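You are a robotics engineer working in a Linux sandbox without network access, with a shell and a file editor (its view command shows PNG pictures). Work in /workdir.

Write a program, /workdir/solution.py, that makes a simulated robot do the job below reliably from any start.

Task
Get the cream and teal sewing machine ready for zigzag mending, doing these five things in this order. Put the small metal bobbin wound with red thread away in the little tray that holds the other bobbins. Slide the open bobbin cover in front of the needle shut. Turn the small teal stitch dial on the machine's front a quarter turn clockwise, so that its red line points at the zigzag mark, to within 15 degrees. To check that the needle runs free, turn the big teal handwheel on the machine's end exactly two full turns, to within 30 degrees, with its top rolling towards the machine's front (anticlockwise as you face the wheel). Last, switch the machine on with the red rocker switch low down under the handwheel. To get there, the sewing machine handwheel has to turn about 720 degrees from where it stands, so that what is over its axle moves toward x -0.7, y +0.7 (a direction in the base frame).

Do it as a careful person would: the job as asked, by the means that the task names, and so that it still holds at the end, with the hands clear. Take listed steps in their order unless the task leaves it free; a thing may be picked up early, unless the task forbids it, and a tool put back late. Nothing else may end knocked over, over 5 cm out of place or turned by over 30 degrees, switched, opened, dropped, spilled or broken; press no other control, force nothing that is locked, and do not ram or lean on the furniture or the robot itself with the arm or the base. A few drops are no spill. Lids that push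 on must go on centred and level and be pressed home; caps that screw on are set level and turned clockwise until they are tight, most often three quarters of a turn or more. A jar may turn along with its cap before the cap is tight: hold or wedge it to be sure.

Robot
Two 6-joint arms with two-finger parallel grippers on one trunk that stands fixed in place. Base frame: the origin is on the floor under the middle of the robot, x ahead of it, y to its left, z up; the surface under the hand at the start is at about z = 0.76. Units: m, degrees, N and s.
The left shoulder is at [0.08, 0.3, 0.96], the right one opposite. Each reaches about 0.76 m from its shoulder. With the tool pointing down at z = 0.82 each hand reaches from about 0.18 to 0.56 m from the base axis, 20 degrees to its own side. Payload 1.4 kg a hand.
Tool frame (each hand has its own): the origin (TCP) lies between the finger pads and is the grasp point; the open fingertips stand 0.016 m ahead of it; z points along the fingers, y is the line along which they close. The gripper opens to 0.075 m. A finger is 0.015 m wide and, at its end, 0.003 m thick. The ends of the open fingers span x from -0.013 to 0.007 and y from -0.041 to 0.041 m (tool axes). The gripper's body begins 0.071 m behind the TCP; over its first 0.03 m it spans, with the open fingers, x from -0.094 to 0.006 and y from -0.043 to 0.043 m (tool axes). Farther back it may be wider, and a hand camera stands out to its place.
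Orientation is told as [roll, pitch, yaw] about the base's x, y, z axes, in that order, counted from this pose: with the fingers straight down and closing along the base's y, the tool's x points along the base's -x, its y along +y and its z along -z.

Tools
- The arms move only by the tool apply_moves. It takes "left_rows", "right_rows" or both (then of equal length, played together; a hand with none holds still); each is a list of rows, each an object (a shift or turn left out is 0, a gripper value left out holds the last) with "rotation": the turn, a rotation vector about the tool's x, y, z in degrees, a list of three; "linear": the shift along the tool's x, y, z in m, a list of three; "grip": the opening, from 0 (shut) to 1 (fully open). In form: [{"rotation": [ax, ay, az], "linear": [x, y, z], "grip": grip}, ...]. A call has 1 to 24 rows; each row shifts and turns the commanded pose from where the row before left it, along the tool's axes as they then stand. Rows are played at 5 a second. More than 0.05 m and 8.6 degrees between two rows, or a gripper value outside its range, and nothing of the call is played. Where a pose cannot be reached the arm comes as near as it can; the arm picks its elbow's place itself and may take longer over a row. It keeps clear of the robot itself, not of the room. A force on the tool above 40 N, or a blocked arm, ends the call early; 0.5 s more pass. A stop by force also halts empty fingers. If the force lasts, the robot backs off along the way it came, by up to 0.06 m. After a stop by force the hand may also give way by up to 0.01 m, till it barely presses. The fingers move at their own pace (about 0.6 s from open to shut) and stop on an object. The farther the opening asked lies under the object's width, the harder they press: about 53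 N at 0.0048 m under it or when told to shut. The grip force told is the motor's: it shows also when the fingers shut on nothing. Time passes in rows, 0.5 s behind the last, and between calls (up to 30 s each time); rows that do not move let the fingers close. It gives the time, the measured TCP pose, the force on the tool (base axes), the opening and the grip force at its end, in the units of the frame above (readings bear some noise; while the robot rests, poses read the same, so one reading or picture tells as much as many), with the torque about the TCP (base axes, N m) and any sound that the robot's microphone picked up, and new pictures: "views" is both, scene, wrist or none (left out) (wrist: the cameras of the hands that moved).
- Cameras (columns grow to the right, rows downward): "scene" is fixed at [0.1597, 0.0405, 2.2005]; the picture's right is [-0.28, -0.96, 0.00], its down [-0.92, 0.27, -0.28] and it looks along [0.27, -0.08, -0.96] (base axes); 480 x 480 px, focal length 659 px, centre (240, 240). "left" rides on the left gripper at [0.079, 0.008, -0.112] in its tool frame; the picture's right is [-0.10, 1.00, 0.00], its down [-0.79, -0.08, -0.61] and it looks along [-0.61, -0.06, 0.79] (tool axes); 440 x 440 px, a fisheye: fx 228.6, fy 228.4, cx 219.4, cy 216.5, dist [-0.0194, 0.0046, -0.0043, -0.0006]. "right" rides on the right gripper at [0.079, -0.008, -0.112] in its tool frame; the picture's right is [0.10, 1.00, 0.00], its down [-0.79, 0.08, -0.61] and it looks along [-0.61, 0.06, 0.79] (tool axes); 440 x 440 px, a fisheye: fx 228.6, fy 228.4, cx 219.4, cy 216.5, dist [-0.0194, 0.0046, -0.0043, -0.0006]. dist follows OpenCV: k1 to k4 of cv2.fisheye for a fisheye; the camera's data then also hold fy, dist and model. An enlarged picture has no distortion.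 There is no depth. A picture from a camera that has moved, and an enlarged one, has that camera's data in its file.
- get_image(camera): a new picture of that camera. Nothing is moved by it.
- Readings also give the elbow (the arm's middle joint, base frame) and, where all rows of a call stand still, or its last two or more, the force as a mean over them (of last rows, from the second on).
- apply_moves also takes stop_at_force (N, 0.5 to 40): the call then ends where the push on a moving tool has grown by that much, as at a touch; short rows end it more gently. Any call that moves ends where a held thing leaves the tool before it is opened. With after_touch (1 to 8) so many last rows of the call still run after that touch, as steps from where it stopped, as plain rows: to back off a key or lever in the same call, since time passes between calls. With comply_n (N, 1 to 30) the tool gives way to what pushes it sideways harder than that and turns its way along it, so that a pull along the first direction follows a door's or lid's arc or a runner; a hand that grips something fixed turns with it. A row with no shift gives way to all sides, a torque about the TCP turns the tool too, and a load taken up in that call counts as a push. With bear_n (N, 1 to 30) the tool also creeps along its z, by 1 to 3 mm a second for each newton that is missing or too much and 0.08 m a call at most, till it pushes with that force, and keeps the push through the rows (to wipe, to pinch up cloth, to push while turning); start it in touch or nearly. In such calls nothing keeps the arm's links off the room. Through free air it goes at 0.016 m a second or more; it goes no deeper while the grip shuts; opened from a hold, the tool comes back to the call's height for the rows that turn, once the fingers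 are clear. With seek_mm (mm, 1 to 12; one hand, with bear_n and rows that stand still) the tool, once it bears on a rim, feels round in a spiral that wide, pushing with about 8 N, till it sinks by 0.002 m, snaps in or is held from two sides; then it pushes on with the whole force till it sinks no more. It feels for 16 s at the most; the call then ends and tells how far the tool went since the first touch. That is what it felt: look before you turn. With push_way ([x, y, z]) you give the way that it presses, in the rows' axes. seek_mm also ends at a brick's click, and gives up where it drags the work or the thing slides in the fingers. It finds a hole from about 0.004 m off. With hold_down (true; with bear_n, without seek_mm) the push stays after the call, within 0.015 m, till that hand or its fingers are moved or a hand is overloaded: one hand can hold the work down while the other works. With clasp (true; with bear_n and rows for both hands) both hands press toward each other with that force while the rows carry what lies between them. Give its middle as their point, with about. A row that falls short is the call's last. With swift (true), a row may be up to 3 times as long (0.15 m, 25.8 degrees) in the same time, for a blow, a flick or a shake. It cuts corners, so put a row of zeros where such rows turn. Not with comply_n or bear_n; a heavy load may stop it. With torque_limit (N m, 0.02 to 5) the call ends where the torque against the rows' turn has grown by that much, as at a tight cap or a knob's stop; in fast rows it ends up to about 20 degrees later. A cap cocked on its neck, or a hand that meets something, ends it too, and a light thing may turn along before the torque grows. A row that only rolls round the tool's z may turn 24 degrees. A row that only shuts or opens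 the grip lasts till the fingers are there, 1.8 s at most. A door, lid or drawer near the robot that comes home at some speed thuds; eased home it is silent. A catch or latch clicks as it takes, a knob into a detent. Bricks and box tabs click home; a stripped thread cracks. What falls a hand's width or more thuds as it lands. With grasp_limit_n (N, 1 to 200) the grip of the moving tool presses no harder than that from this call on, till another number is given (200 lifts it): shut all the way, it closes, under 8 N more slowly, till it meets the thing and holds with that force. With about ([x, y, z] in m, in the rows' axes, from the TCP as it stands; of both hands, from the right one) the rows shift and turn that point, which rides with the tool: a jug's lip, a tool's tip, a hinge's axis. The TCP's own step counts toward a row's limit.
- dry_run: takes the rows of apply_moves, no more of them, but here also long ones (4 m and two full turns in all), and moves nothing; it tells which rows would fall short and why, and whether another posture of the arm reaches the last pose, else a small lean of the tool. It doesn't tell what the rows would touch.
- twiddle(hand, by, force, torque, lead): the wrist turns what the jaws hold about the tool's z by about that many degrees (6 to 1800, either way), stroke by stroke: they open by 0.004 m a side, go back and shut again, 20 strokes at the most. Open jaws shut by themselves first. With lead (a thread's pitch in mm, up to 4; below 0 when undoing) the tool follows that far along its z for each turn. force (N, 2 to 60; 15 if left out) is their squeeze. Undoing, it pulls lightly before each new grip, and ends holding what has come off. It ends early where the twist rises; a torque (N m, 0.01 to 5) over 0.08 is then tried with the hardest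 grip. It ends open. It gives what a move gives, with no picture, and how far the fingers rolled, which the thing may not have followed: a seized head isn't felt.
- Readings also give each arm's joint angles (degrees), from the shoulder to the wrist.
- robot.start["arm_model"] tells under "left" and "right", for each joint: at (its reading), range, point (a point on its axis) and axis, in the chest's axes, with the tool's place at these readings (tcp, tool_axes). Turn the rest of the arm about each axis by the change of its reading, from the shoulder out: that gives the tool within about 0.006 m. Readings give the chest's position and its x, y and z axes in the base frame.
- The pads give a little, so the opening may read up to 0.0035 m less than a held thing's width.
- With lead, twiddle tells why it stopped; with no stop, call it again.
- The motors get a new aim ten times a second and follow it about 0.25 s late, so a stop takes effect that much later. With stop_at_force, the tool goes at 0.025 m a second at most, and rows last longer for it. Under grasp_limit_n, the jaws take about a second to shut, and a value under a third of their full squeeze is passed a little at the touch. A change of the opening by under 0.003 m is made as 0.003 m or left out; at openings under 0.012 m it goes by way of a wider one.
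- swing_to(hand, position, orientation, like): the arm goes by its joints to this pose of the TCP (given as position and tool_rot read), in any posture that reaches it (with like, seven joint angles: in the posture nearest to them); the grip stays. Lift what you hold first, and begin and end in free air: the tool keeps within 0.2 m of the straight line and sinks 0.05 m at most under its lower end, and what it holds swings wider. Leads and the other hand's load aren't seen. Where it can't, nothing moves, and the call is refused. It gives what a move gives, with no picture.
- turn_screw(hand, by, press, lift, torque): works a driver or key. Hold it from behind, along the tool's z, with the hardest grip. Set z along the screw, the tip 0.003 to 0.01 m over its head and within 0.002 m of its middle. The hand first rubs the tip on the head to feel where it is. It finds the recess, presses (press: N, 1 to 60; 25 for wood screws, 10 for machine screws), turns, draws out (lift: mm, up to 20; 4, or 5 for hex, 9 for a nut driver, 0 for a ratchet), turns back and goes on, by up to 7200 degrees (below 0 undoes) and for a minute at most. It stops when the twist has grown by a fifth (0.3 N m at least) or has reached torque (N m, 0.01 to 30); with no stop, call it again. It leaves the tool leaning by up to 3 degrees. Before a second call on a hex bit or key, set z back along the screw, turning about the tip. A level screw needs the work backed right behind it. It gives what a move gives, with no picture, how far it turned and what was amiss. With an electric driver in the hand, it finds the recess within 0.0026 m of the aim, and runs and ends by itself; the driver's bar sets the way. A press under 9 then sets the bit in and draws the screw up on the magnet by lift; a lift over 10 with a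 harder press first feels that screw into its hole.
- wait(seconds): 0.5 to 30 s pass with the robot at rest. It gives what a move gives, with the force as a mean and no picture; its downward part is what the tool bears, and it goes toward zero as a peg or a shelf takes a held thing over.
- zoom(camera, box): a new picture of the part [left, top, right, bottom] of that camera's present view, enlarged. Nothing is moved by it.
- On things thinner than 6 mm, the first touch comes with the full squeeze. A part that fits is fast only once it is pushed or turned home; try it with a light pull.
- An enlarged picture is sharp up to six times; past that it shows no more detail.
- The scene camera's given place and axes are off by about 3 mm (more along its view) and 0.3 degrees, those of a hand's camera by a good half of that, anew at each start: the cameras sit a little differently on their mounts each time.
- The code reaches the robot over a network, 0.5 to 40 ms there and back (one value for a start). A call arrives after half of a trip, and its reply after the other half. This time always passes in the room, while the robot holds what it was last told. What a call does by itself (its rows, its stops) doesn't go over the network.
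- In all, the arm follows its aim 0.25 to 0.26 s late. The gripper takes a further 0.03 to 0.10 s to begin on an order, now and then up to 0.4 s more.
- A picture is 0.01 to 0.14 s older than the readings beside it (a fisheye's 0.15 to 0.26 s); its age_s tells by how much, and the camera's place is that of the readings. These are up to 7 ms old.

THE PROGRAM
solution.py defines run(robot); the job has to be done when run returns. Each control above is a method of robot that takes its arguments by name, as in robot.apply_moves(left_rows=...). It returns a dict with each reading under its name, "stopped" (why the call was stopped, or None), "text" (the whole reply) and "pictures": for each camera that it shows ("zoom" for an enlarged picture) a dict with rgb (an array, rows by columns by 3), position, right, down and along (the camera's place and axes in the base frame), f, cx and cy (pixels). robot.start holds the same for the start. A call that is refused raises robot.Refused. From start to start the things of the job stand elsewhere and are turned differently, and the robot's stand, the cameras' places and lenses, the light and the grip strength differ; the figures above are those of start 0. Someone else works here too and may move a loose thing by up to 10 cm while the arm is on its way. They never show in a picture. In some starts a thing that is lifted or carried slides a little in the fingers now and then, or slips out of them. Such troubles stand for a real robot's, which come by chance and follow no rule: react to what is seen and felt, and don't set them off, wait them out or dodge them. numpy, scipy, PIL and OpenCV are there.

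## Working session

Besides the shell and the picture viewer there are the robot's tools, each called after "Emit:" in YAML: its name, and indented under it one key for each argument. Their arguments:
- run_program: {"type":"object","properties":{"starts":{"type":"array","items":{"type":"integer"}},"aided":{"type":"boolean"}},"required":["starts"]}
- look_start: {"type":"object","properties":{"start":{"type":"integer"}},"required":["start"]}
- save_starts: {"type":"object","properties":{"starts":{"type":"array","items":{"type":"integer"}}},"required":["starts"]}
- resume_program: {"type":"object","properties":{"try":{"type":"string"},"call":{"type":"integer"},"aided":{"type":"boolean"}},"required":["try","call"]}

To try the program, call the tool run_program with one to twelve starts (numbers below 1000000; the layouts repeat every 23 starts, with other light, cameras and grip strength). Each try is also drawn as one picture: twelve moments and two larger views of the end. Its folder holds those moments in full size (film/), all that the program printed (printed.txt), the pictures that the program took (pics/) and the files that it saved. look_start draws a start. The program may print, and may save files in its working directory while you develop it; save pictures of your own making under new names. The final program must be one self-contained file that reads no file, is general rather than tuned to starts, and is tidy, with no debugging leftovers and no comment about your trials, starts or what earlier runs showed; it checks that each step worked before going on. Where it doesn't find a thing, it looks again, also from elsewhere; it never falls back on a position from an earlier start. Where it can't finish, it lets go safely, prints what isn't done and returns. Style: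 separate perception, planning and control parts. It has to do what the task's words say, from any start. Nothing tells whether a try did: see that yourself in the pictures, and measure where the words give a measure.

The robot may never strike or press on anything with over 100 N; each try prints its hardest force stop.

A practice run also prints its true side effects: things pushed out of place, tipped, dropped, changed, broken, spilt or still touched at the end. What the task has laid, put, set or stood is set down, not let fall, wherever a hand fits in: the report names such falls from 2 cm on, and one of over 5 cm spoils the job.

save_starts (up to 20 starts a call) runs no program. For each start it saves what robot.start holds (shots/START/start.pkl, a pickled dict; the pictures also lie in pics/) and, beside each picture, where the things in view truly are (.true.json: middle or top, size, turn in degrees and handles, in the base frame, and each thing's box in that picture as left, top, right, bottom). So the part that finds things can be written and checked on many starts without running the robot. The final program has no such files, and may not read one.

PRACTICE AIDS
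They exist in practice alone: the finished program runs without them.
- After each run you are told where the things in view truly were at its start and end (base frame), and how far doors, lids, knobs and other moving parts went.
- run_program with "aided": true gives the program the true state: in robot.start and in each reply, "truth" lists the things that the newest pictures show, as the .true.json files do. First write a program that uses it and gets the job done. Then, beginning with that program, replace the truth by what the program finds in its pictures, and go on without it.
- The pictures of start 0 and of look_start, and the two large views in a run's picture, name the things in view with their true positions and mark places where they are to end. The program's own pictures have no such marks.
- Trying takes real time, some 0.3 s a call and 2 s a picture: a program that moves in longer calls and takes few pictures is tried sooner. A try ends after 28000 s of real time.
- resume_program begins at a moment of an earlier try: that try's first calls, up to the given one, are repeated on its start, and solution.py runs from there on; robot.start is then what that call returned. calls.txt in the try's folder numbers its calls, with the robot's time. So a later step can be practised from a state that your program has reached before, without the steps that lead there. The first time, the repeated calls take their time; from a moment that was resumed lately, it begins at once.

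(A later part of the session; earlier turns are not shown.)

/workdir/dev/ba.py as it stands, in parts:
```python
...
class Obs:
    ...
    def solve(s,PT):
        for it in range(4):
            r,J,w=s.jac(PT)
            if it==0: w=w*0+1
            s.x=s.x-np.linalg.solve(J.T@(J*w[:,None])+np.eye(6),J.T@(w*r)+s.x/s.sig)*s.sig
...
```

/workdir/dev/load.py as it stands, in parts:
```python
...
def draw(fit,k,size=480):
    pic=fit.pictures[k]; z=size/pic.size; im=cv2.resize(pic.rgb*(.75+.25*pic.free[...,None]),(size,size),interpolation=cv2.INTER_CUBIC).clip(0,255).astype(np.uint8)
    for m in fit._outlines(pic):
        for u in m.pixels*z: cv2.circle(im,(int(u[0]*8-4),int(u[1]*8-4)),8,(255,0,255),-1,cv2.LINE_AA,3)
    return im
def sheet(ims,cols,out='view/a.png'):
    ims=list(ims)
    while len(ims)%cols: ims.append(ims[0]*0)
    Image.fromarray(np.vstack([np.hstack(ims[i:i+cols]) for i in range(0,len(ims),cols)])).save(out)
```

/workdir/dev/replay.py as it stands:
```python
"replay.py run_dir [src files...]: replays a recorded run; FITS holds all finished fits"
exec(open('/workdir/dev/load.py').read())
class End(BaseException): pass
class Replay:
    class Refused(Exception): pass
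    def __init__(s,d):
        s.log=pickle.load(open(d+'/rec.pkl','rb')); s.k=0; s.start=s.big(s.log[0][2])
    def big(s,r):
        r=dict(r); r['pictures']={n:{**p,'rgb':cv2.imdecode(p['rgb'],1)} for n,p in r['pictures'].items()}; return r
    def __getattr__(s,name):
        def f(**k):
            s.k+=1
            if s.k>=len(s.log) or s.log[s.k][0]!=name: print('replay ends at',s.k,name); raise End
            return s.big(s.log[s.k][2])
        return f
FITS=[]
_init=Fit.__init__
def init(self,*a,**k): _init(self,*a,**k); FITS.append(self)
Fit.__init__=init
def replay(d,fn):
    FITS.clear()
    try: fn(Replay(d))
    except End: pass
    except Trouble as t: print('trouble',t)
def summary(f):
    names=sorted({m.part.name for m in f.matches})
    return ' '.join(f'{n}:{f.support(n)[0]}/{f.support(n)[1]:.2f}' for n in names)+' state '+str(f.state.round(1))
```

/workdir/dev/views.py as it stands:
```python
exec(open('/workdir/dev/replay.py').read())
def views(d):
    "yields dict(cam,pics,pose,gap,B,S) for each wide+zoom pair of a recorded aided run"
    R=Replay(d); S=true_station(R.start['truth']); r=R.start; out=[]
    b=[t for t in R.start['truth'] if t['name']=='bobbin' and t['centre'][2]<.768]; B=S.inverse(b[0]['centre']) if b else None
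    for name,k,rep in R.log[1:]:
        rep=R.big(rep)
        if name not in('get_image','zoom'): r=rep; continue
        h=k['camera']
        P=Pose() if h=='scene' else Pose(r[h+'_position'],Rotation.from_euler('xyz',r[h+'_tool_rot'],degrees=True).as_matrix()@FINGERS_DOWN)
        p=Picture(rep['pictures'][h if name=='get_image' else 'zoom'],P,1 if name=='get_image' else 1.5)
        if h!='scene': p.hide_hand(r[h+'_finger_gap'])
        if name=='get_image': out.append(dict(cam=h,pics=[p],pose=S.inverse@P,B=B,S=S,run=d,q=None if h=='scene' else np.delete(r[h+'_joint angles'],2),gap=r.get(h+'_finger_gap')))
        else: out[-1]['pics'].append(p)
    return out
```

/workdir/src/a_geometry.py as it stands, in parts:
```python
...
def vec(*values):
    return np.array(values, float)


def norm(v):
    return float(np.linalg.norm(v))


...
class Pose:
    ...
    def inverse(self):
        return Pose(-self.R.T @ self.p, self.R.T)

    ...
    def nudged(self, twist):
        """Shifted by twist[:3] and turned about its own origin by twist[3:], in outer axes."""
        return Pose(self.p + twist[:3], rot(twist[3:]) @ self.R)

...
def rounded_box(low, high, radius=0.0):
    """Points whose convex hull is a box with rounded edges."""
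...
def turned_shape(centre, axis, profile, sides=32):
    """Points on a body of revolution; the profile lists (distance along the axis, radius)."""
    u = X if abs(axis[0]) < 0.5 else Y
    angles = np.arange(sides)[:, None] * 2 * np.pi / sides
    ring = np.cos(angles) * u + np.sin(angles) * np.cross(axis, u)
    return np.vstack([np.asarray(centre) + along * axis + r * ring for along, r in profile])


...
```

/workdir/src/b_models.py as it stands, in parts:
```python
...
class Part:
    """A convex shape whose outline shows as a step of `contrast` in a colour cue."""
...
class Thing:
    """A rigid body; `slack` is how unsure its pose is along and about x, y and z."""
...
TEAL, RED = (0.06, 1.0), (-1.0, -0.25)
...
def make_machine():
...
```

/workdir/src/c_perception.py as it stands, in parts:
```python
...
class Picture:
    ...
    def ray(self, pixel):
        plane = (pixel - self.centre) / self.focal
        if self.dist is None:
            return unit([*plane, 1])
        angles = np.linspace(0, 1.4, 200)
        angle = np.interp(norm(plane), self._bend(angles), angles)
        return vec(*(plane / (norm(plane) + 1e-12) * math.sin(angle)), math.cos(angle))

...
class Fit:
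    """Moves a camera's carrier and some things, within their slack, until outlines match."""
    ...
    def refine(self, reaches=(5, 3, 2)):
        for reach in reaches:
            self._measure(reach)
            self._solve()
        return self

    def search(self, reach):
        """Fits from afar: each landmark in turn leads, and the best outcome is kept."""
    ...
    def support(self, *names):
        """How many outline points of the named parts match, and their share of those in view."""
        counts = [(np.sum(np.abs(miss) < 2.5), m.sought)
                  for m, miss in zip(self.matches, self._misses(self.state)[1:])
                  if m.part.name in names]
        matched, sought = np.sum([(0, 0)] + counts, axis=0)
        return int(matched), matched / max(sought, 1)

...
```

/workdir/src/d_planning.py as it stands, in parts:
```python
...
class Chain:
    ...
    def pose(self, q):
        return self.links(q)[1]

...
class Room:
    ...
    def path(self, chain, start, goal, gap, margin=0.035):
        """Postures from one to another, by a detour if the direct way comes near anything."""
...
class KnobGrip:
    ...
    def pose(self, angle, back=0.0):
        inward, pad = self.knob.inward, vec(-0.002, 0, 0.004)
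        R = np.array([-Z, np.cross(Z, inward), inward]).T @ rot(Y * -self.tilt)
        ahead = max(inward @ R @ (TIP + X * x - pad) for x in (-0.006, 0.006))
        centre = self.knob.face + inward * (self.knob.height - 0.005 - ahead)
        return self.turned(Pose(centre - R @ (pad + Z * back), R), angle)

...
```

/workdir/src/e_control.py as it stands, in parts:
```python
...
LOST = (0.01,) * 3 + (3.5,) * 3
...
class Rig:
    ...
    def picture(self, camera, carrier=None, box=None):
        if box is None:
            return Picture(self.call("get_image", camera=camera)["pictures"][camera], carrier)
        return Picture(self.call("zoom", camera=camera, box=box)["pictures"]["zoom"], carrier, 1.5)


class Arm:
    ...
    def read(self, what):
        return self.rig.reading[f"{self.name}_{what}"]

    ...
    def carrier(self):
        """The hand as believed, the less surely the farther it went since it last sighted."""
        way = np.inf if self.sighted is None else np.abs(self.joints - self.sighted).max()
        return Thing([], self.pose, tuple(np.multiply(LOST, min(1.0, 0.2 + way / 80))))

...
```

View /workdir/view/a.png

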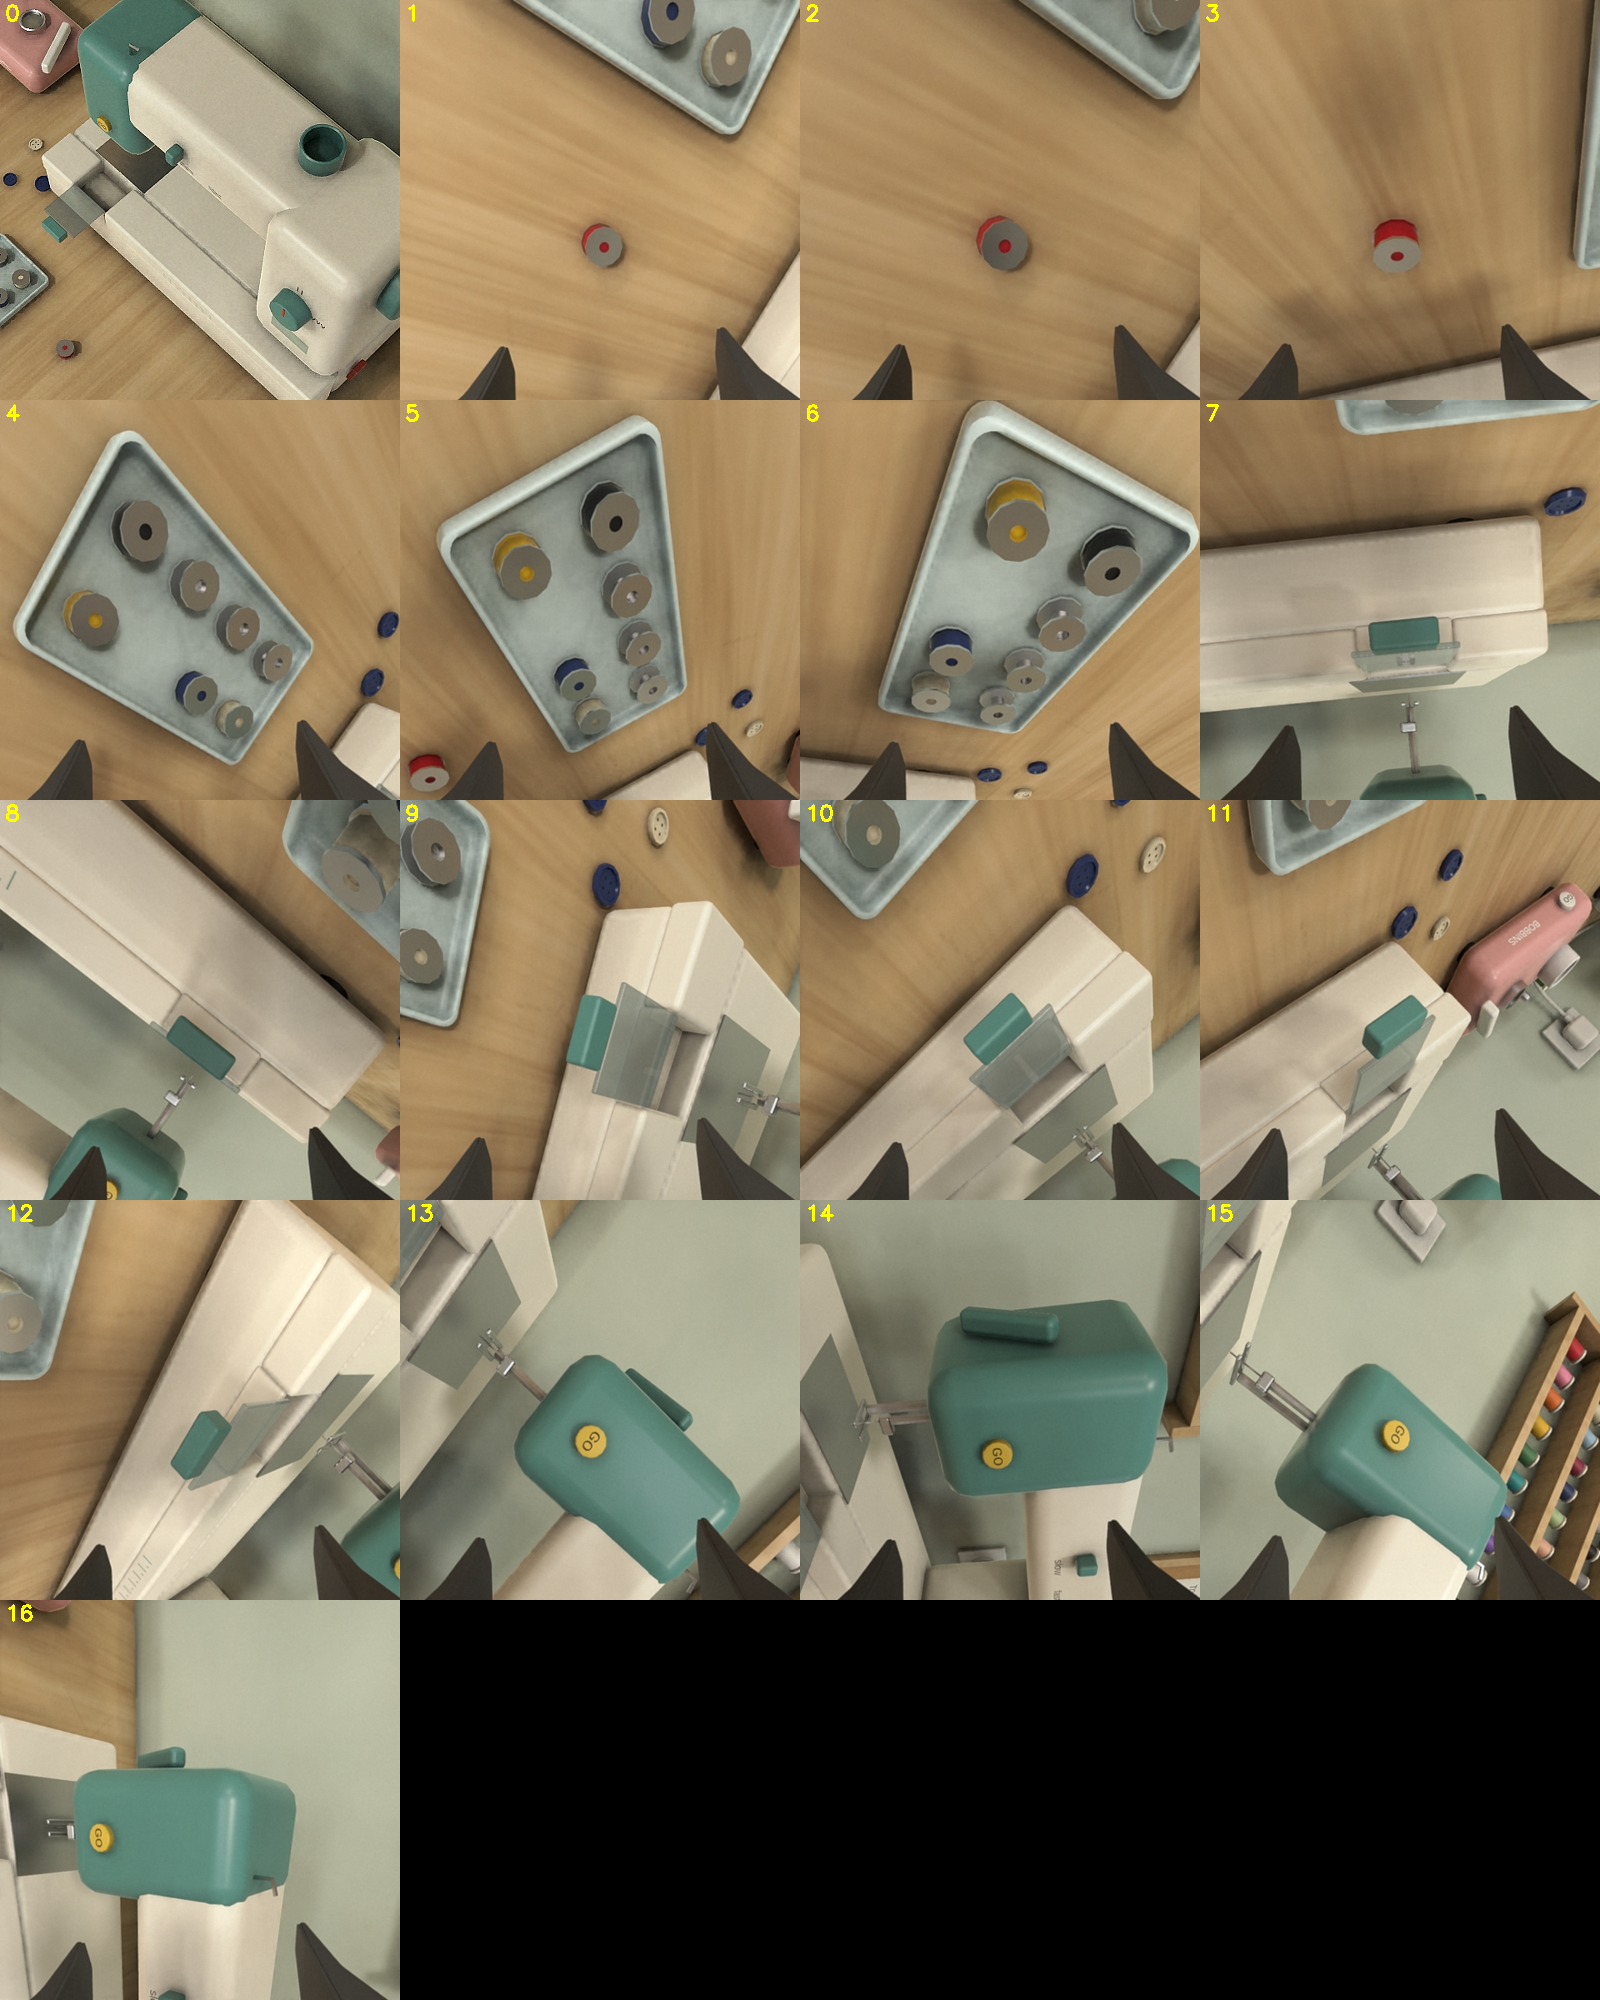

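```bash
cd /workdir; cat > dev/ba2.py <<'E'
exec(open('/workdir/dev/views.py').read())
import os
P0=dict(hx0=-.056,hx1=.058,hy0=.298,hy1=.378,hz0=.915,hz1=1.0516,hr=.016,gr=.0085,gx=-.0606,
 tl=.006,tw=.015,th=.006,tr=.002,px0=-.035,px1=.035,py0=.305,py1=.375,pz=.838,
 bx0=-.095,by1=.42,bz0=.764,bz1=.837,br=.005,by0=0.,bx1=.095,
 trl=.0752,trw=.0452,trr=.0086,trz=.7725,trb=.0021,trc=.0015,fr=.0104,fz=.776,fz0=.772,
 rx=.0147,ry=.119,rz=1.071,rr=.0205,kx=-.0673,kw=.006,kh=.0072)
P=dict(P0)
if os.path.exists('dev/params2.json') and 'fresh' not in sys.argv: P.update(json.load(open('dev/params2.json')))
def blueness(rgb): return (rgb[...,2]-rgb[...,0])/(rgb[...,2]+rgb[...,0]+10)
def tray_shape(g):
    pts=[]
    for z,ins in((g['trz'],g['trc']),(g['trz']-g['trc'],0),(.7605,g['trb'])):
        for s in itertools.product((-1,1),repeat=2):
            for a in np.linspace(0,np.pi/2,5): pts.append([*((vec(g['trl'],g['trw'])-g['trr']+(g['trr']-ins)*vec(np.cos(a),np.sin(a)))*s),z])
    return np.array(pts)+[-.25,.37,0]
M0={p.name:p for p in make_machine().parts}
def parts(g,B):
    D={n:M0[n] for n in('wheel','dial','display','switch')}
    L=[Part('head',rounded_box((g['hx0'],g['hy0'],g['hz0']),(g['hx1'],g['hy1'],g['hz1']),g['hr']),.17,TEAL,True),
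     Part('button',turned_shape((0,.338,.95),X,[(-.056,g['gr']),(g['gx'],g['gr'])]),-.25),
     Part('tab',rounded_box((-.146-g['tl'],.34-g['tw'],.834-g['th']),(-.146+g['tl'],.34+g['tw'],.834+g['th']),g['tr']),.17,TEAL,True),
     Part('plate',np.array([(g[a],g[b],g['pz']) for a in('px0','px1') for b in('py0','py1')]),.2,cue=darkness),
     Part('bed',rounded_box((g['bx0'],g['by0'],g['bz0']),(g['bx1'],g['by1'],g['bz1']),g['br']),.15,(-.2,.1),cue=blueness),
     Part('tray',tray_shape(g),.14,(-.07,.2),True),
     Part('ring',turned_shape((g['rx'],g['ry'],0),Z,[(1.0503,g['rr']),(g['rz'],g['rr'])]),.17,TEAL),
     Part('slider',rounded_box((g['kx'],.232-g['kw'],1.011-g['kh']),(-.055,.232+g['kw'],1.011+g['kh']),.0015),.17),
     Part('flange',turned_shape(B*[1,1,0],Z,[(g['fz0'],g['fr'])],16),.1,(-.22,.1))]
    D.update({p.name:p for p in L}); return D
BL=make_machine().blockers
def thing(v,g): return Thing(list(parts(g,v['B']).values()),blockers=BL)
def refit(v,first):
    c=Thing([],v['pose'],(.003,)*3+(.3,)*3 if v['cam']=='scene' else LOST); f=Fit(v['pics'],c,[thing(v,P)])
    if first: f.search(30) if v['cam']!='scene' else f.refine()
    else: f.state=v['state']; f.refine((4,3,2) if 'wide' in sys.argv else (2,2))
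    v['state']=f.state; v['fit']=f; v['obs']=[]
    for m in f.matches:
        if len(m.pixels)<3: continue
        a=np.array([m.picture.ray(u) for u in m.pixels]); b=np.array([m.picture.ray(u) for u in m.pixels+m.normals[:,::-1]*(1,-1)]); c2=np.array([m.picture.ray(u) for u in m.pixels+m.normals])
        N=np.cross(a,b); N/=np.linalg.norm(N,axis=1)[:,None]; s=np.sum(N*(c2-a),1); N*=np.sign(s)[:,None]
        v['obs'].append((m.part.name,m.picture.mount,N,m.weights/np.abs(s)))
def resid(v,state,D):
    f=v['fit']; hand=f.carrier.pose.nudged((f.spread@state)[:6]); out=[np.zeros(0)]
    for name,mount,N,w in v['obs']:
        Q=(hand@mount).inverse(D[name].points); Q=Q/np.linalg.norm(Q,axis=1)[:,None]
        out.append((N@Q.T).max(1)*w)
    return np.concatenate(out)
if __name__=='__main__':
    V=[]
    for d in('013_start1','013_start4','013_start2'): V+=views('runs/'+d)
    old=pickle.load(open('dev/ba2_states.pkl','rb')) if os.path.exists('dev/ba2_states.pkl') and 'search' not in sys.argv else None
    for k,v in enumerate(V):
        if old: v['state']=old[k]
        refit(v,not old)
    keys=list(P); fixed=set(); sig=np.array([.004]*len(keys))
    for it in range(int(sys.argv[1])):
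        H=np.diag(1/sig**2); gr=np.array([(P[k]-P0[k]) for k in keys])/sig**2; tot=0;n=0
        cache={}
        for v in V:
            if v['run'] not in cache: cache[v['run']]=(parts(P,v['B']),[parts({**P,k:P[k]+1e-4},v['B']) for k in keys])
            D,DD=cache[v['run']]; r=resid(v,v['state'],D)
            if len(r)<30: continue
            Jp=np.array([resid(v,v['state'],d)-r for d in DD]).T/1e-4
            Js=np.array([resid(v,v['state']+1e-3*e,D)-r for e in np.eye(6)]).T/1e-3
            w=1/(1+(r/2.0)**2); A=Js.T@(Js*w[:,None])+np.eye(6); Bm=Js.T@(Jp*w[:,None]); gs=Js.T@(w*r)+v['state']
            H+=Jp.T@(Jp*w[:,None])-Bm.T@np.linalg.solve(A,Bm); gr+=Jp.T@(w*r)-Bm.T@np.linalg.solve(A,gs)
            v['lin']=(A,Bm,gs); tot+=np.sum(np.exp(-r*r/4)); n+=len(r)
        dp=-np.linalg.solve(H,gr)
        for k,d in zip(keys,dp): P[k]+=d
        for v in V:
            if 'lin' in v: A,Bm,gs=v.pop('lin'); v['state']=v['state']-np.linalg.solve(A,gs+Bm@dp)
            refit(v,False)
        print(it,round(tot),n,np.abs(dp).max().round(5))
    if int(sys.argv[1]): print({k:(round(P[k],4),round(s*1e3,1)) for k,s in zip(keys,np.sqrt(np.diag(np.linalg.inv(H))))})
    json.dump(P,open('dev/params2.json','w')); pickle.dump([v['state'] for v in V],open('dev/ba2_states.pkl','wb'))
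    for k,v in enumerate(V): print(k,summary(v['fit']))
    sel=[int(a) for a in sys.argv[2].split(',')]
    sheet([draw(V[k]['fit'],int(sys.argv[3]),440) for k in sel],4)
E
time python dev/ba2.py 0 21,24,25,26,27,28,29,30,31,32,33,34 0 search 2>&1 | sed 's/np.float64//g'
```

```text
0 bed:25/0.54 button:8/0.31 dial:83/0.94 display:1/0.02 flange:55/0.90 head:35/0.73 ring:76/0.92 slider:28/0.72 switch:11/0.69 tab:85/1.00 tray:63/0.50 wheel:76/0.93 state [-1.2  0.7 -0.2  0.4  0.2  0.2]
1 bed:11/0.55 flange:62/0.98 head:4/0.50 plate:12/0.26 tab:23/0.68 tray:40/0.63 state [ 0.6  0.1  0.3  0.8  0.1 -0.5]
2 bed:6/0.32 dial:16/0.67 flange:72/1.00 head:5/0.83 tray:51/0.93 state [ 0.  -0.1  0.2  0.8  0.2 -0.5]
3 bed:3/0.14 button:16/1.00 flange:72/1.00 head:1/0.09 plate:2/0.08 slider:5/0.62 tab:32/1.00 tray:40/0.91 state [ 0.2  0.1  0.4  0.9 -0.  -0.4]
4 bed:1/0.20 dial:13/0.81 flange:10/1.00 tab:20/1.00 tray:86/0.91 state [ 0.2 -0.   0.3  0.8  0.  -0.6]
5 bed:5/0.28 display:19/0.95 flange:59/1.00 tab:17/1.00 tray:96/1.00 state [ 0.1 -0.   0.1  0.7  0.2 -0.7]
6 bed:12/0.67 flange:21/1.00 tray:81/0.87 state [ 0.  -0.2  0.1  0.8  0.5 -0.4]
7 bed:7/0.11 button:14/1.00 dial:24/1.00 display:19/0.86 flange:16/0.67 head:1/0.03 plate:56/0.67 tab:80/1.00 tray:17/0.94 state [-0.2  0.1 -0.   0.6  0.4  0.4]
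8 bed:16/0.32 dial:21/0.88 display:11/0.52 flange:3/0.30 head:4/0.09 plate:30/0.37 slider:3/0.25 tab:78/0.97 tray:6/0.30 state [ 0.3 -0.1  0.   0.2  1.   0.2]
9 bed:23/0.61 button:5/0.25 flange:21/1.00 head:5/0.26 plate:14/0.25 tab:67/0.82 tray:32/0.62 state [-0.1 -0.3 -0.5  0.9  0.6 -0. ]
10 bed:18/0.45 button:20/0.95 flange:11/0.58 head:1/0.05 plate:1/0.02 ring:11/0.79 tab:64/0.80 tray:33/0.69 state [ 0.1 -0.   0.7  0.7  0.1 -0.3]
11 bed:21/0.49 button:3/0.50 dial:12/1.00 display:21/0.95 flange:14/0.54 head:0/0.00 plate:30/0.33 tab:79/0.99 tray:22/0.81 state [-0.1 -0.   0.7  0.8  0.3 -0.3]
12 bed:31/0.50 flange:18/1.00 head:1/0.14 plate:15/0.19 tab:80/1.00 tray:16/0.80 state [ 0.2 -0.3 -0.3  0.9  0.4  0. ]
13 bed:1/0.05 button:51/1.00 dial:22/0.85 display:19/0.83 head:18/0.23 plate:39/0.42 slider:41/0.91 tab:8/0.40 state [ 0.1  0.3 -0.6  0.4 -0.6  0.3]
14 bed:9/0.17 button:25/0.56 dial:2/0.29 flange:12/1.00 head:62/0.75 plate:13/0.14 ring:9/0.69 slider:20/0.80 tab:10/0.48 tray:14/0.88 state [ 0.3 -0.1 -0.2  0.6  0.1 -0. ]
15 bed:3/0.18 button:49/0.98 head:25/0.34 plate:36/0.38 ring:3/0.50 slider:16/0.52 tab:16/1.00 state [-0.6 -0.   0.6  0.4  0.4  0.3]
16 bed:26/0.65 button:35/0.95 flange:5/0.45 head:41/0.58 plate:2/0.02 slider:24/0.73 tab:13/0.81 tray:29/1.00 state [ 0.1 -0.6  0.7  1.  -0.  -0.1]
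17 bed:46/0.75 button:15/0.58 dial:65/0.93 display:30/0.46 flange:55/0.86 head:41/0.73 plate:0/0.00 ring:58/0.75 slider:22/0.67 switch:17/0.49 tab:70/0.80 tray:42/0.38 wheel:41/0.76 state [-1.8  2.6 -1.   0.3  1.3 -0.1]
18 bed:17/0.59 flange:61/0.98 head:1/0.14 plate:11/0.23 tab:23/0.82 tray:31/0.69 state [ 0.4 -0.6  0.2  0.6  0.4  0.3]
19 bed:0/0.00 dial:14/1.00 flange:72/0.99 plate:0/0.00 tab:35/1.00 tray:25/0.86 state [ 0.1 -0.5 -0.   0.6 -0.1  0.2]
20 bed:23/0.82 flange:70/1.00 head:9/0.60 tab:23/1.00 tray:28/0.82 state [ 0.3 -0.3  0.1  0.6  0.5  0.4]
21 bed:2/0.14 button:12/0.92 flange:14/1.00 head:1/0.07 plate:0/0.00 slider:11/0.85 tray:84/0.88 state [ 0.2 -0.4  0.2  0.4  0.   0.2]
22 bed:0/0.00 dial:11/0.92 flange:43/1.00 plate:0/0.00 tab:24/1.00 tray:83/0.86 state [ 0.4 -0.4  0.2  0.4  0.1  0.2]
23 bed:16/0.57 flange:19/1.00 slider:6/0.46 tray:86/0.91 state [ 0.4 -0.3  0.3  0.6  0.5  0.3]
24 bed:9/0.14 button:14/1.00 dial:23/0.92 display:19/0.86 flange:19/0.83 head:2/0.06 plate:64/0.75 tab:81/1.00 tray:16/0.89 state [ 0.3 -0.4  0.1  0.2  0.3  0.4]
25 bed:21/0.41 button:5/1.00 dial:17/0.89 display:8/0.57 head:2/0.04 plate:31/0.37 slider:9/0.69 tab:81/1.00 tray:10/0.53 state [ 0.4 -0.3  0.   0.1  0.5  0.3]
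26 bed:20/0.47 button:13/0.72 flange:8/0.38 head:1/0.04 plate:21/0.28 ring:8/0.80 tab:65/0.80 tray:13/0.35 state [ 0.  -0.5  0.2  0.   0.3  0.2]
27 bed:30/0.49 flange:20/0.95 head:1/0.06 plate:25/0.27 tab:82/1.00 tray:18/0.95 state [ 0.4 -0.6  0.2  0.4  0.3  0.3]
28 bed:7/0.17 button:8/1.00 dial:18/1.00 display:15/0.94 flange:26/0.84 head:1/0.08 plate:38/0.42 tab:79/1.00 tray:18/0.86 state [-0.  -0.4  0.4  0.2  0.1  0.3]
29 bed:26/0.43 button:20/1.00 display:5/0.45 flange:9/0.56 head:3/0.08 plate:33/0.37 tab:80/1.00 tray:12/0.50 state [ 0.2 -0.6  0.1  0.3  0.5  0.3]
30 bed:22/0.48 button:51/1.00 display:20/0.87 head:4/0.06 plate:13/0.14 slider:13/0.87 tab:33/1.00 state [ 0.1 -0.5  0.6  0.1  0.3  0.5]
31 bed:5/0.12 button:30/0.62 dial:6/0.55 display:5/0.36 head:45/0.47 plate:1/0.01 slider:32/0.80 tab:22/0.81 tray:18/1.00 state [ 0.3 -0.7  0.4 -0.   0.   0.2]
32 bed:6/0.24 button:42/0.86 dial:17/0.89 display:26/0.90 head:22/0.32 plate:27/0.34 slider:6/0.35 tab:31/1.00 state [-0.2 -0.7  0.4 -0.1  0.1  0.5]
33 bed:32/0.68 button:38/0.90 flange:1/0.08 head:38/0.51 plate:0/0.00 ring:7/0.78 slider:24/0.92 tab:16/0.84 tray:18/0.90 state [ 0.2 -0.9  0.   0.2  0.   0.4]
34 bed:46/0.68 button:18/0.67 dial:70/0.99 display:58/0.87 flange:64/1.00 head:54/0.83 plate:0/0.00 ring:47/0.61 slider:22/0.67 switch:15/0.43 tab:71/0.80 tray:97/0.85 wheel:34/0.94 state [-3.   1.9  0.3  0.3  1.8  0.1]
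35 bed:1/0.08 dial:14/0.78 flange:63/1.00 plate:0/0.00 tab:26/0.68 tray:56/0.86 state [-0.1  0.3 -0.3 -0.   0.6  0.1]
36 bed:9/0.60 dial:18/1.00 display:7/0.78 flange:72/1.00 head:3/0.50 tray:40/0.73 state [-0.1  0.1 -0.3 -0.2  1.  -0.3]
37 bed:11/0.61 button:0/0.00 flange:72/0.99 head:1/0.11 plate:3/0.21 tab:27/0.96 tray:43/0.93 state [ 0.1  0.4 -0.4 -0.2  1.  -0.1]
38 dial:20/0.91 flange:27/1.00 head:0/0.00 tab:9/0.60 tray:84/0.90 state [ 0.1 -0.1 -0.1 -0.2  0.5 -0. ]
39 bed:10/0.59 display:15/0.79 flange:59/1.00 tab:16/1.00 tray:91/0.95 state [ 0.3 -0.1 -0.1 -0.4  0.7 -0.1]
40 bed:10/0.59 flange:38/1.00 tray:87/0.95 state [ 0.2 -0.2 -0.3 -0.3  0.8 -0.1]
41 bed:7/0.11 button:10/0.71 dial:20/0.83 display:19/0.90 flange:21/0.84 head:5/0.18 plate:73/0.87 tab:80/1.00 tray:12/0.60 state [ 0.2  0.2 -0.8 -0.1  0.9 -0.3]
42 bed:12/0.20 flange:28/1.00 head:7/0.14 plate:33/0.40 tab:81/1.00 tray:17/0.94 state [ 0.8  0.2 -0.9  0.5  0.7 -0.2]
43 bed:7/0.18 button:19/0.95 flange:21/1.00 head:5/0.24 plate:10/0.16 tab:67/0.83 tray:23/0.44 state [ 0.1 -0.3  0.1  0.1  0.7  0.2]
44 bed:15/0.39 button:17/0.89 flange:21/0.91 head:1/0.04 plate:5/0.07 ring:5/0.50 tab:74/0.90 tray:36/0.90 state [ 0.3  0.3 -0.9 -0.1  0.9 -0.4]
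45 bed:4/0.12 button:4/0.24 flange:28/1.00 head:1/0.03 plate:6/0.09 slider:3/0.38 tab:79/0.96 tray:25/0.76 state [ 0.4  0.7 -1.   0.4  0.6 -0.1]
46 bed:34/0.56 button:7/0.39 head:1/0.05 plate:27/0.28 slider:0/0.00 tab:81/1.00 tray:31/0.63 state [ 0.4  0.2 -0.9  0.   0.9 -0.3]
47 bed:3/0.06 button:50/0.98 display:14/0.88 head:7/0.10 plate:30/0.32 slider:14/0.93 tab:5/0.14 state [ 0.7  0.4 -1.6  0.3  0.  -0.7]
48 bed:20/0.40 button:39/0.78 dial:9/1.00 display:6/0.43 flange:9/0.64 head:27/0.32 plate:1/0.01 ring:3/0.38 tab:23/0.96 tray:11/0.41 state [ 0.6 -0.2 -1.   0.   0.8 -0.4]
49 bed:8/0.35 button:53/1.00 dial:19/1.00 display:19/0.90 head:26/0.40 plate:22/0.26 slider:11/0.61 tab:29/0.97 state [ 1.3  0.2 -0.4  0.6  0.9 -0.3]
50 bed:32/0.67 button:37/0.86 flange:13/1.00 head:33/0.44 plate:0/0.00 ring:5/1.00 slider:22/0.79 tab:18/0.95 tray:17/0.77 state [ 0.6 -0.1 -1.1  0.2  0.7 -0.5]
real	0m18.223s
user	0m17.863s
sys	0m0.468s
```

View /workdir/view/a.png

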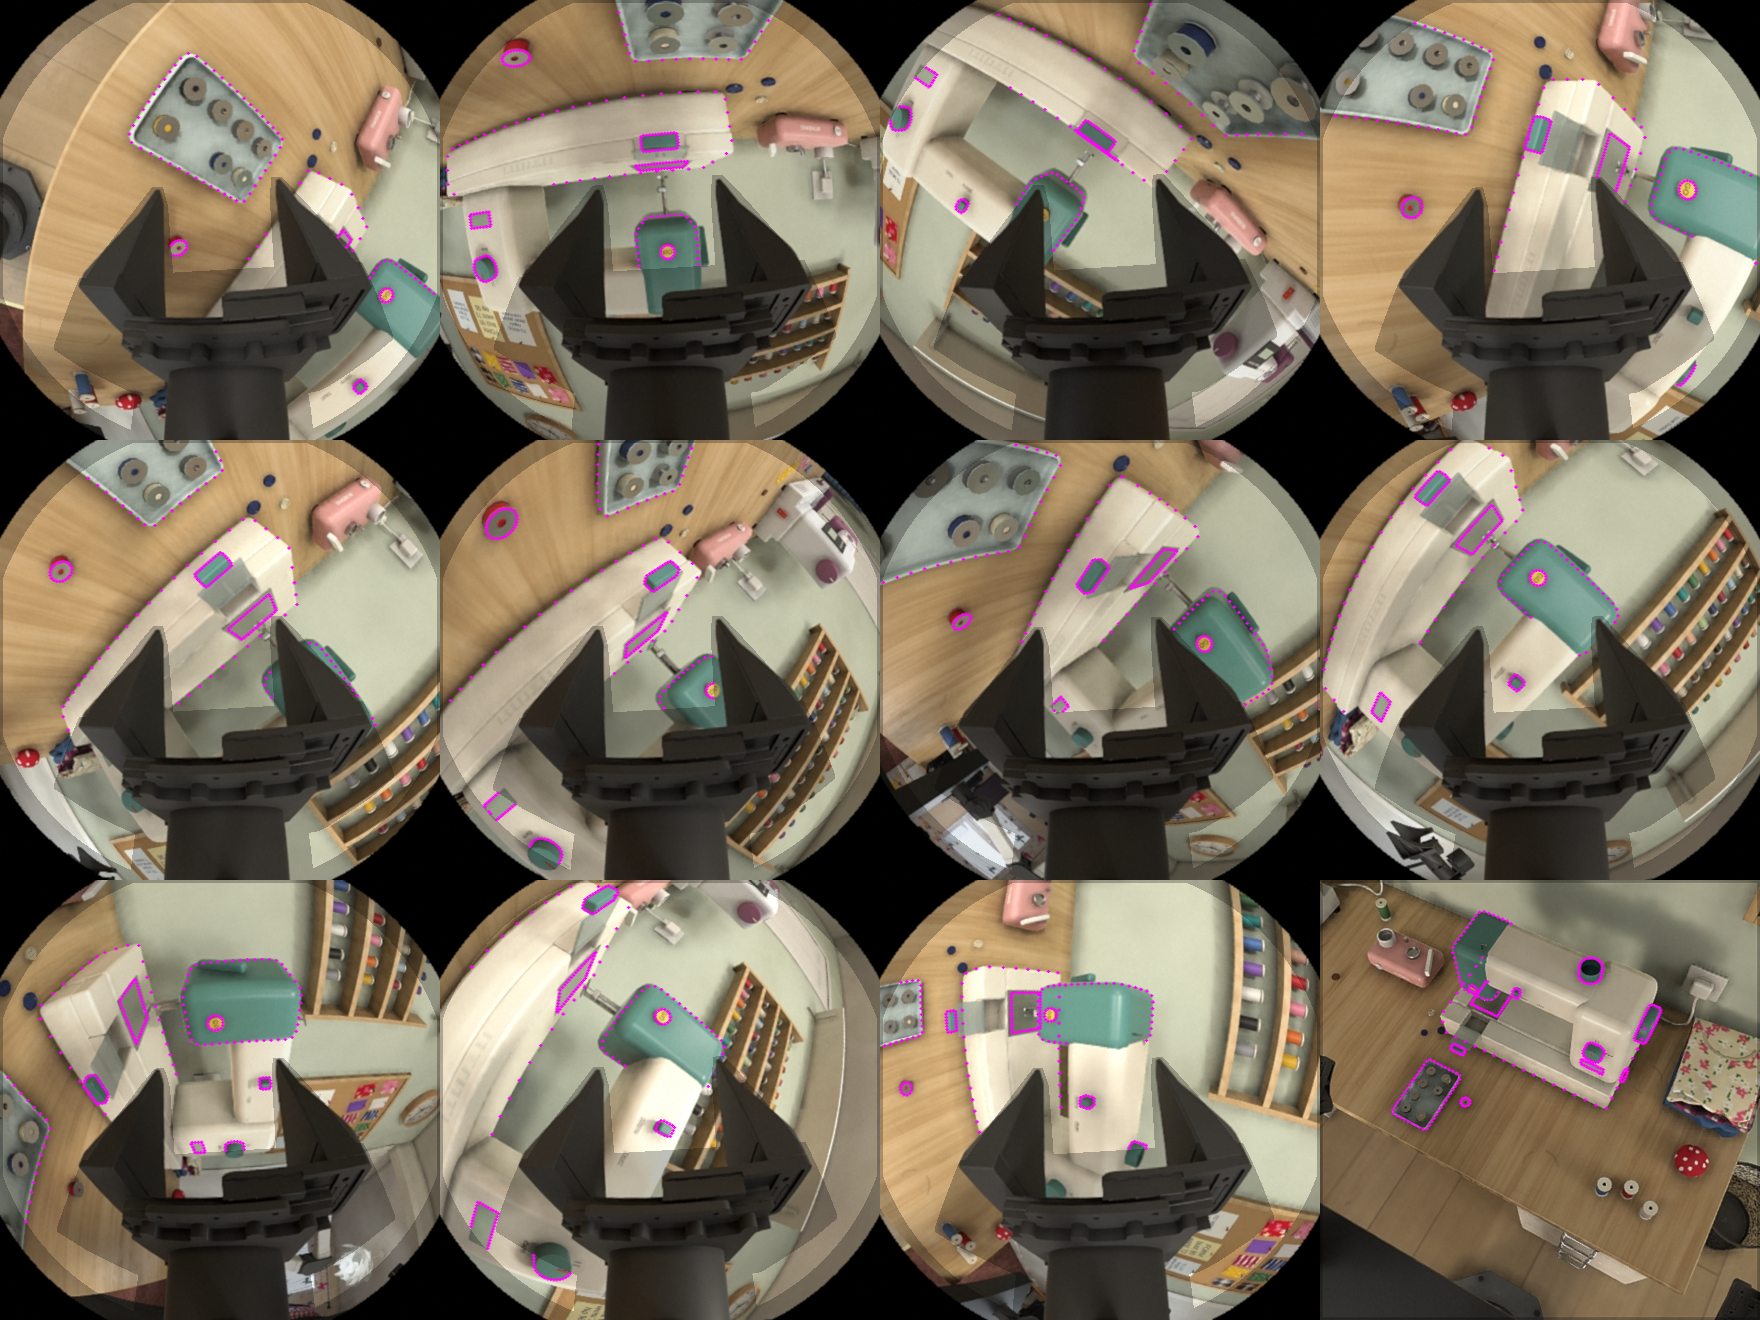

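```bash
cd /workdir; python - <<'E'
import re
s=open('dev/ba2.py').read()
s=s.replace("f.refine((4,3,2) if 'wide' in sys.argv else (2,2))","f.refine((7,) if 'wider' in sys.argv else (4,3) if 'wide' in sys.argv else (2,2))")
s=s.replace("BL=make_machine().blockers","BL=make_machine().blockers+((vec(-.048,.306,.92),vec(.05,.37,1.044)),)")
s=s.replace("    for k,v in enumerate(V): print(k,summary(v['fit']))","    for n in parts(P,V[0]['B']): a=np.sum([(v['fit'].support(n)[0],sum(m.sought for m in v['fit'].matches if m.part.name==n)) for v in V],0); print(n,a,end='; ')")
open('dev/ba2.py','w').write(s)
E
python dev/ba2.py 4 21 0 wider | sed 's/np.float64//g' | head -4; python dev/ba2.py 4 21 0 wide | sed 's/np.float64//g' | head -4;  python dev/ba2.py 4 21,24,25,26,27,28,29,30,31,32,33,34 1 | sed 's/np.float64//g'
```

```text
0 11091 14173 0.01012
1 13066 14339 0.00133
2 13210 14372 0.0005
3 13204 14355 0.00034
0 11949 14122 0.00042
1 11990 14126 0.00017
2 11997 14126 0.00011
3 11997 14126 8e-05
0 10804 14021 0.00026
1 10814 14020 0.00018
2 10817 14021 8e-05
3 10817 14024 4e-05
{'hx0': ((-0.0563), (0.1)), 'hx1': ((0.059), (0.1)), 'hy0': ((0.2956), (0.0)), 'hy1': ((0.3815), (0.0)), 'hz0': ((0.9106), (0.0)), 'hz1': ((1.0519), (0.1)), 'hr': ((0.0199), (0.1)), 'gr': ((0.0085), (0.0)), 'gx': ((-0.0615), (0.1)), 'tl': ((0.0065), (0.0)), 'tw': ((0.0149), (0.0)), 'th': ((0.006), (0.0)), 'tr': ((0.0021), (0.1)), 'px0': ((-0.0471), (0.1)), 'px1': ((0.0422), (0.1)), 'py0': ((0.2997), (0.0)), 'py1': ((0.3803), (0.0)), 'pz': ((0.8394), (0.0)), 'bx0': ((-0.0957), (0.1)), 'by1': ((0.42), (0.1)), 'bz0': ((0.7667), (0.1)), 'bz1': ((0.8405), (0.1)), 'br': ((0.0072), (0.2)), 'by0': ((0.0001), (0.1)), 'bx1': ((0.094), (0.2)), 'trl': ((0.0751), (0.0)), 'trw': ((0.0452), (0.0)), 'trr': ((0.0081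), (0.1)), 'trz': ((0.772), (0.1)), 'trb': ((0.0016), (0.0)), 'trc': ((0.0019), (0.2)), 'fr': ((0.0106), (0.0)), 'fz': ((0.776), (4.0)), 'fz0': ((0.771), (0.0)), 'rx': ((0.0137), (0.1)), 'ry': ((0.1194), (0.1)), 'rz': ((1.0703), (0.1)), 'rr': ((0.0201), (0.0)), 'kx': ((-0.0678), (0.1)), 'kw': ((0.0056), (0.0)), 'kh': ((0.0075), (0.0))}
wheel [150 172]; dial [550 585]; display [385 537]; switch [44 86]; head [1160 1661]; button [786 925]; tab [2308 2327]; plate [2198 2859]; bed [1103 1821]; tray [1967 2290]; ring [252 292]; slider [370 474]; flange [1495 1537]; 
```

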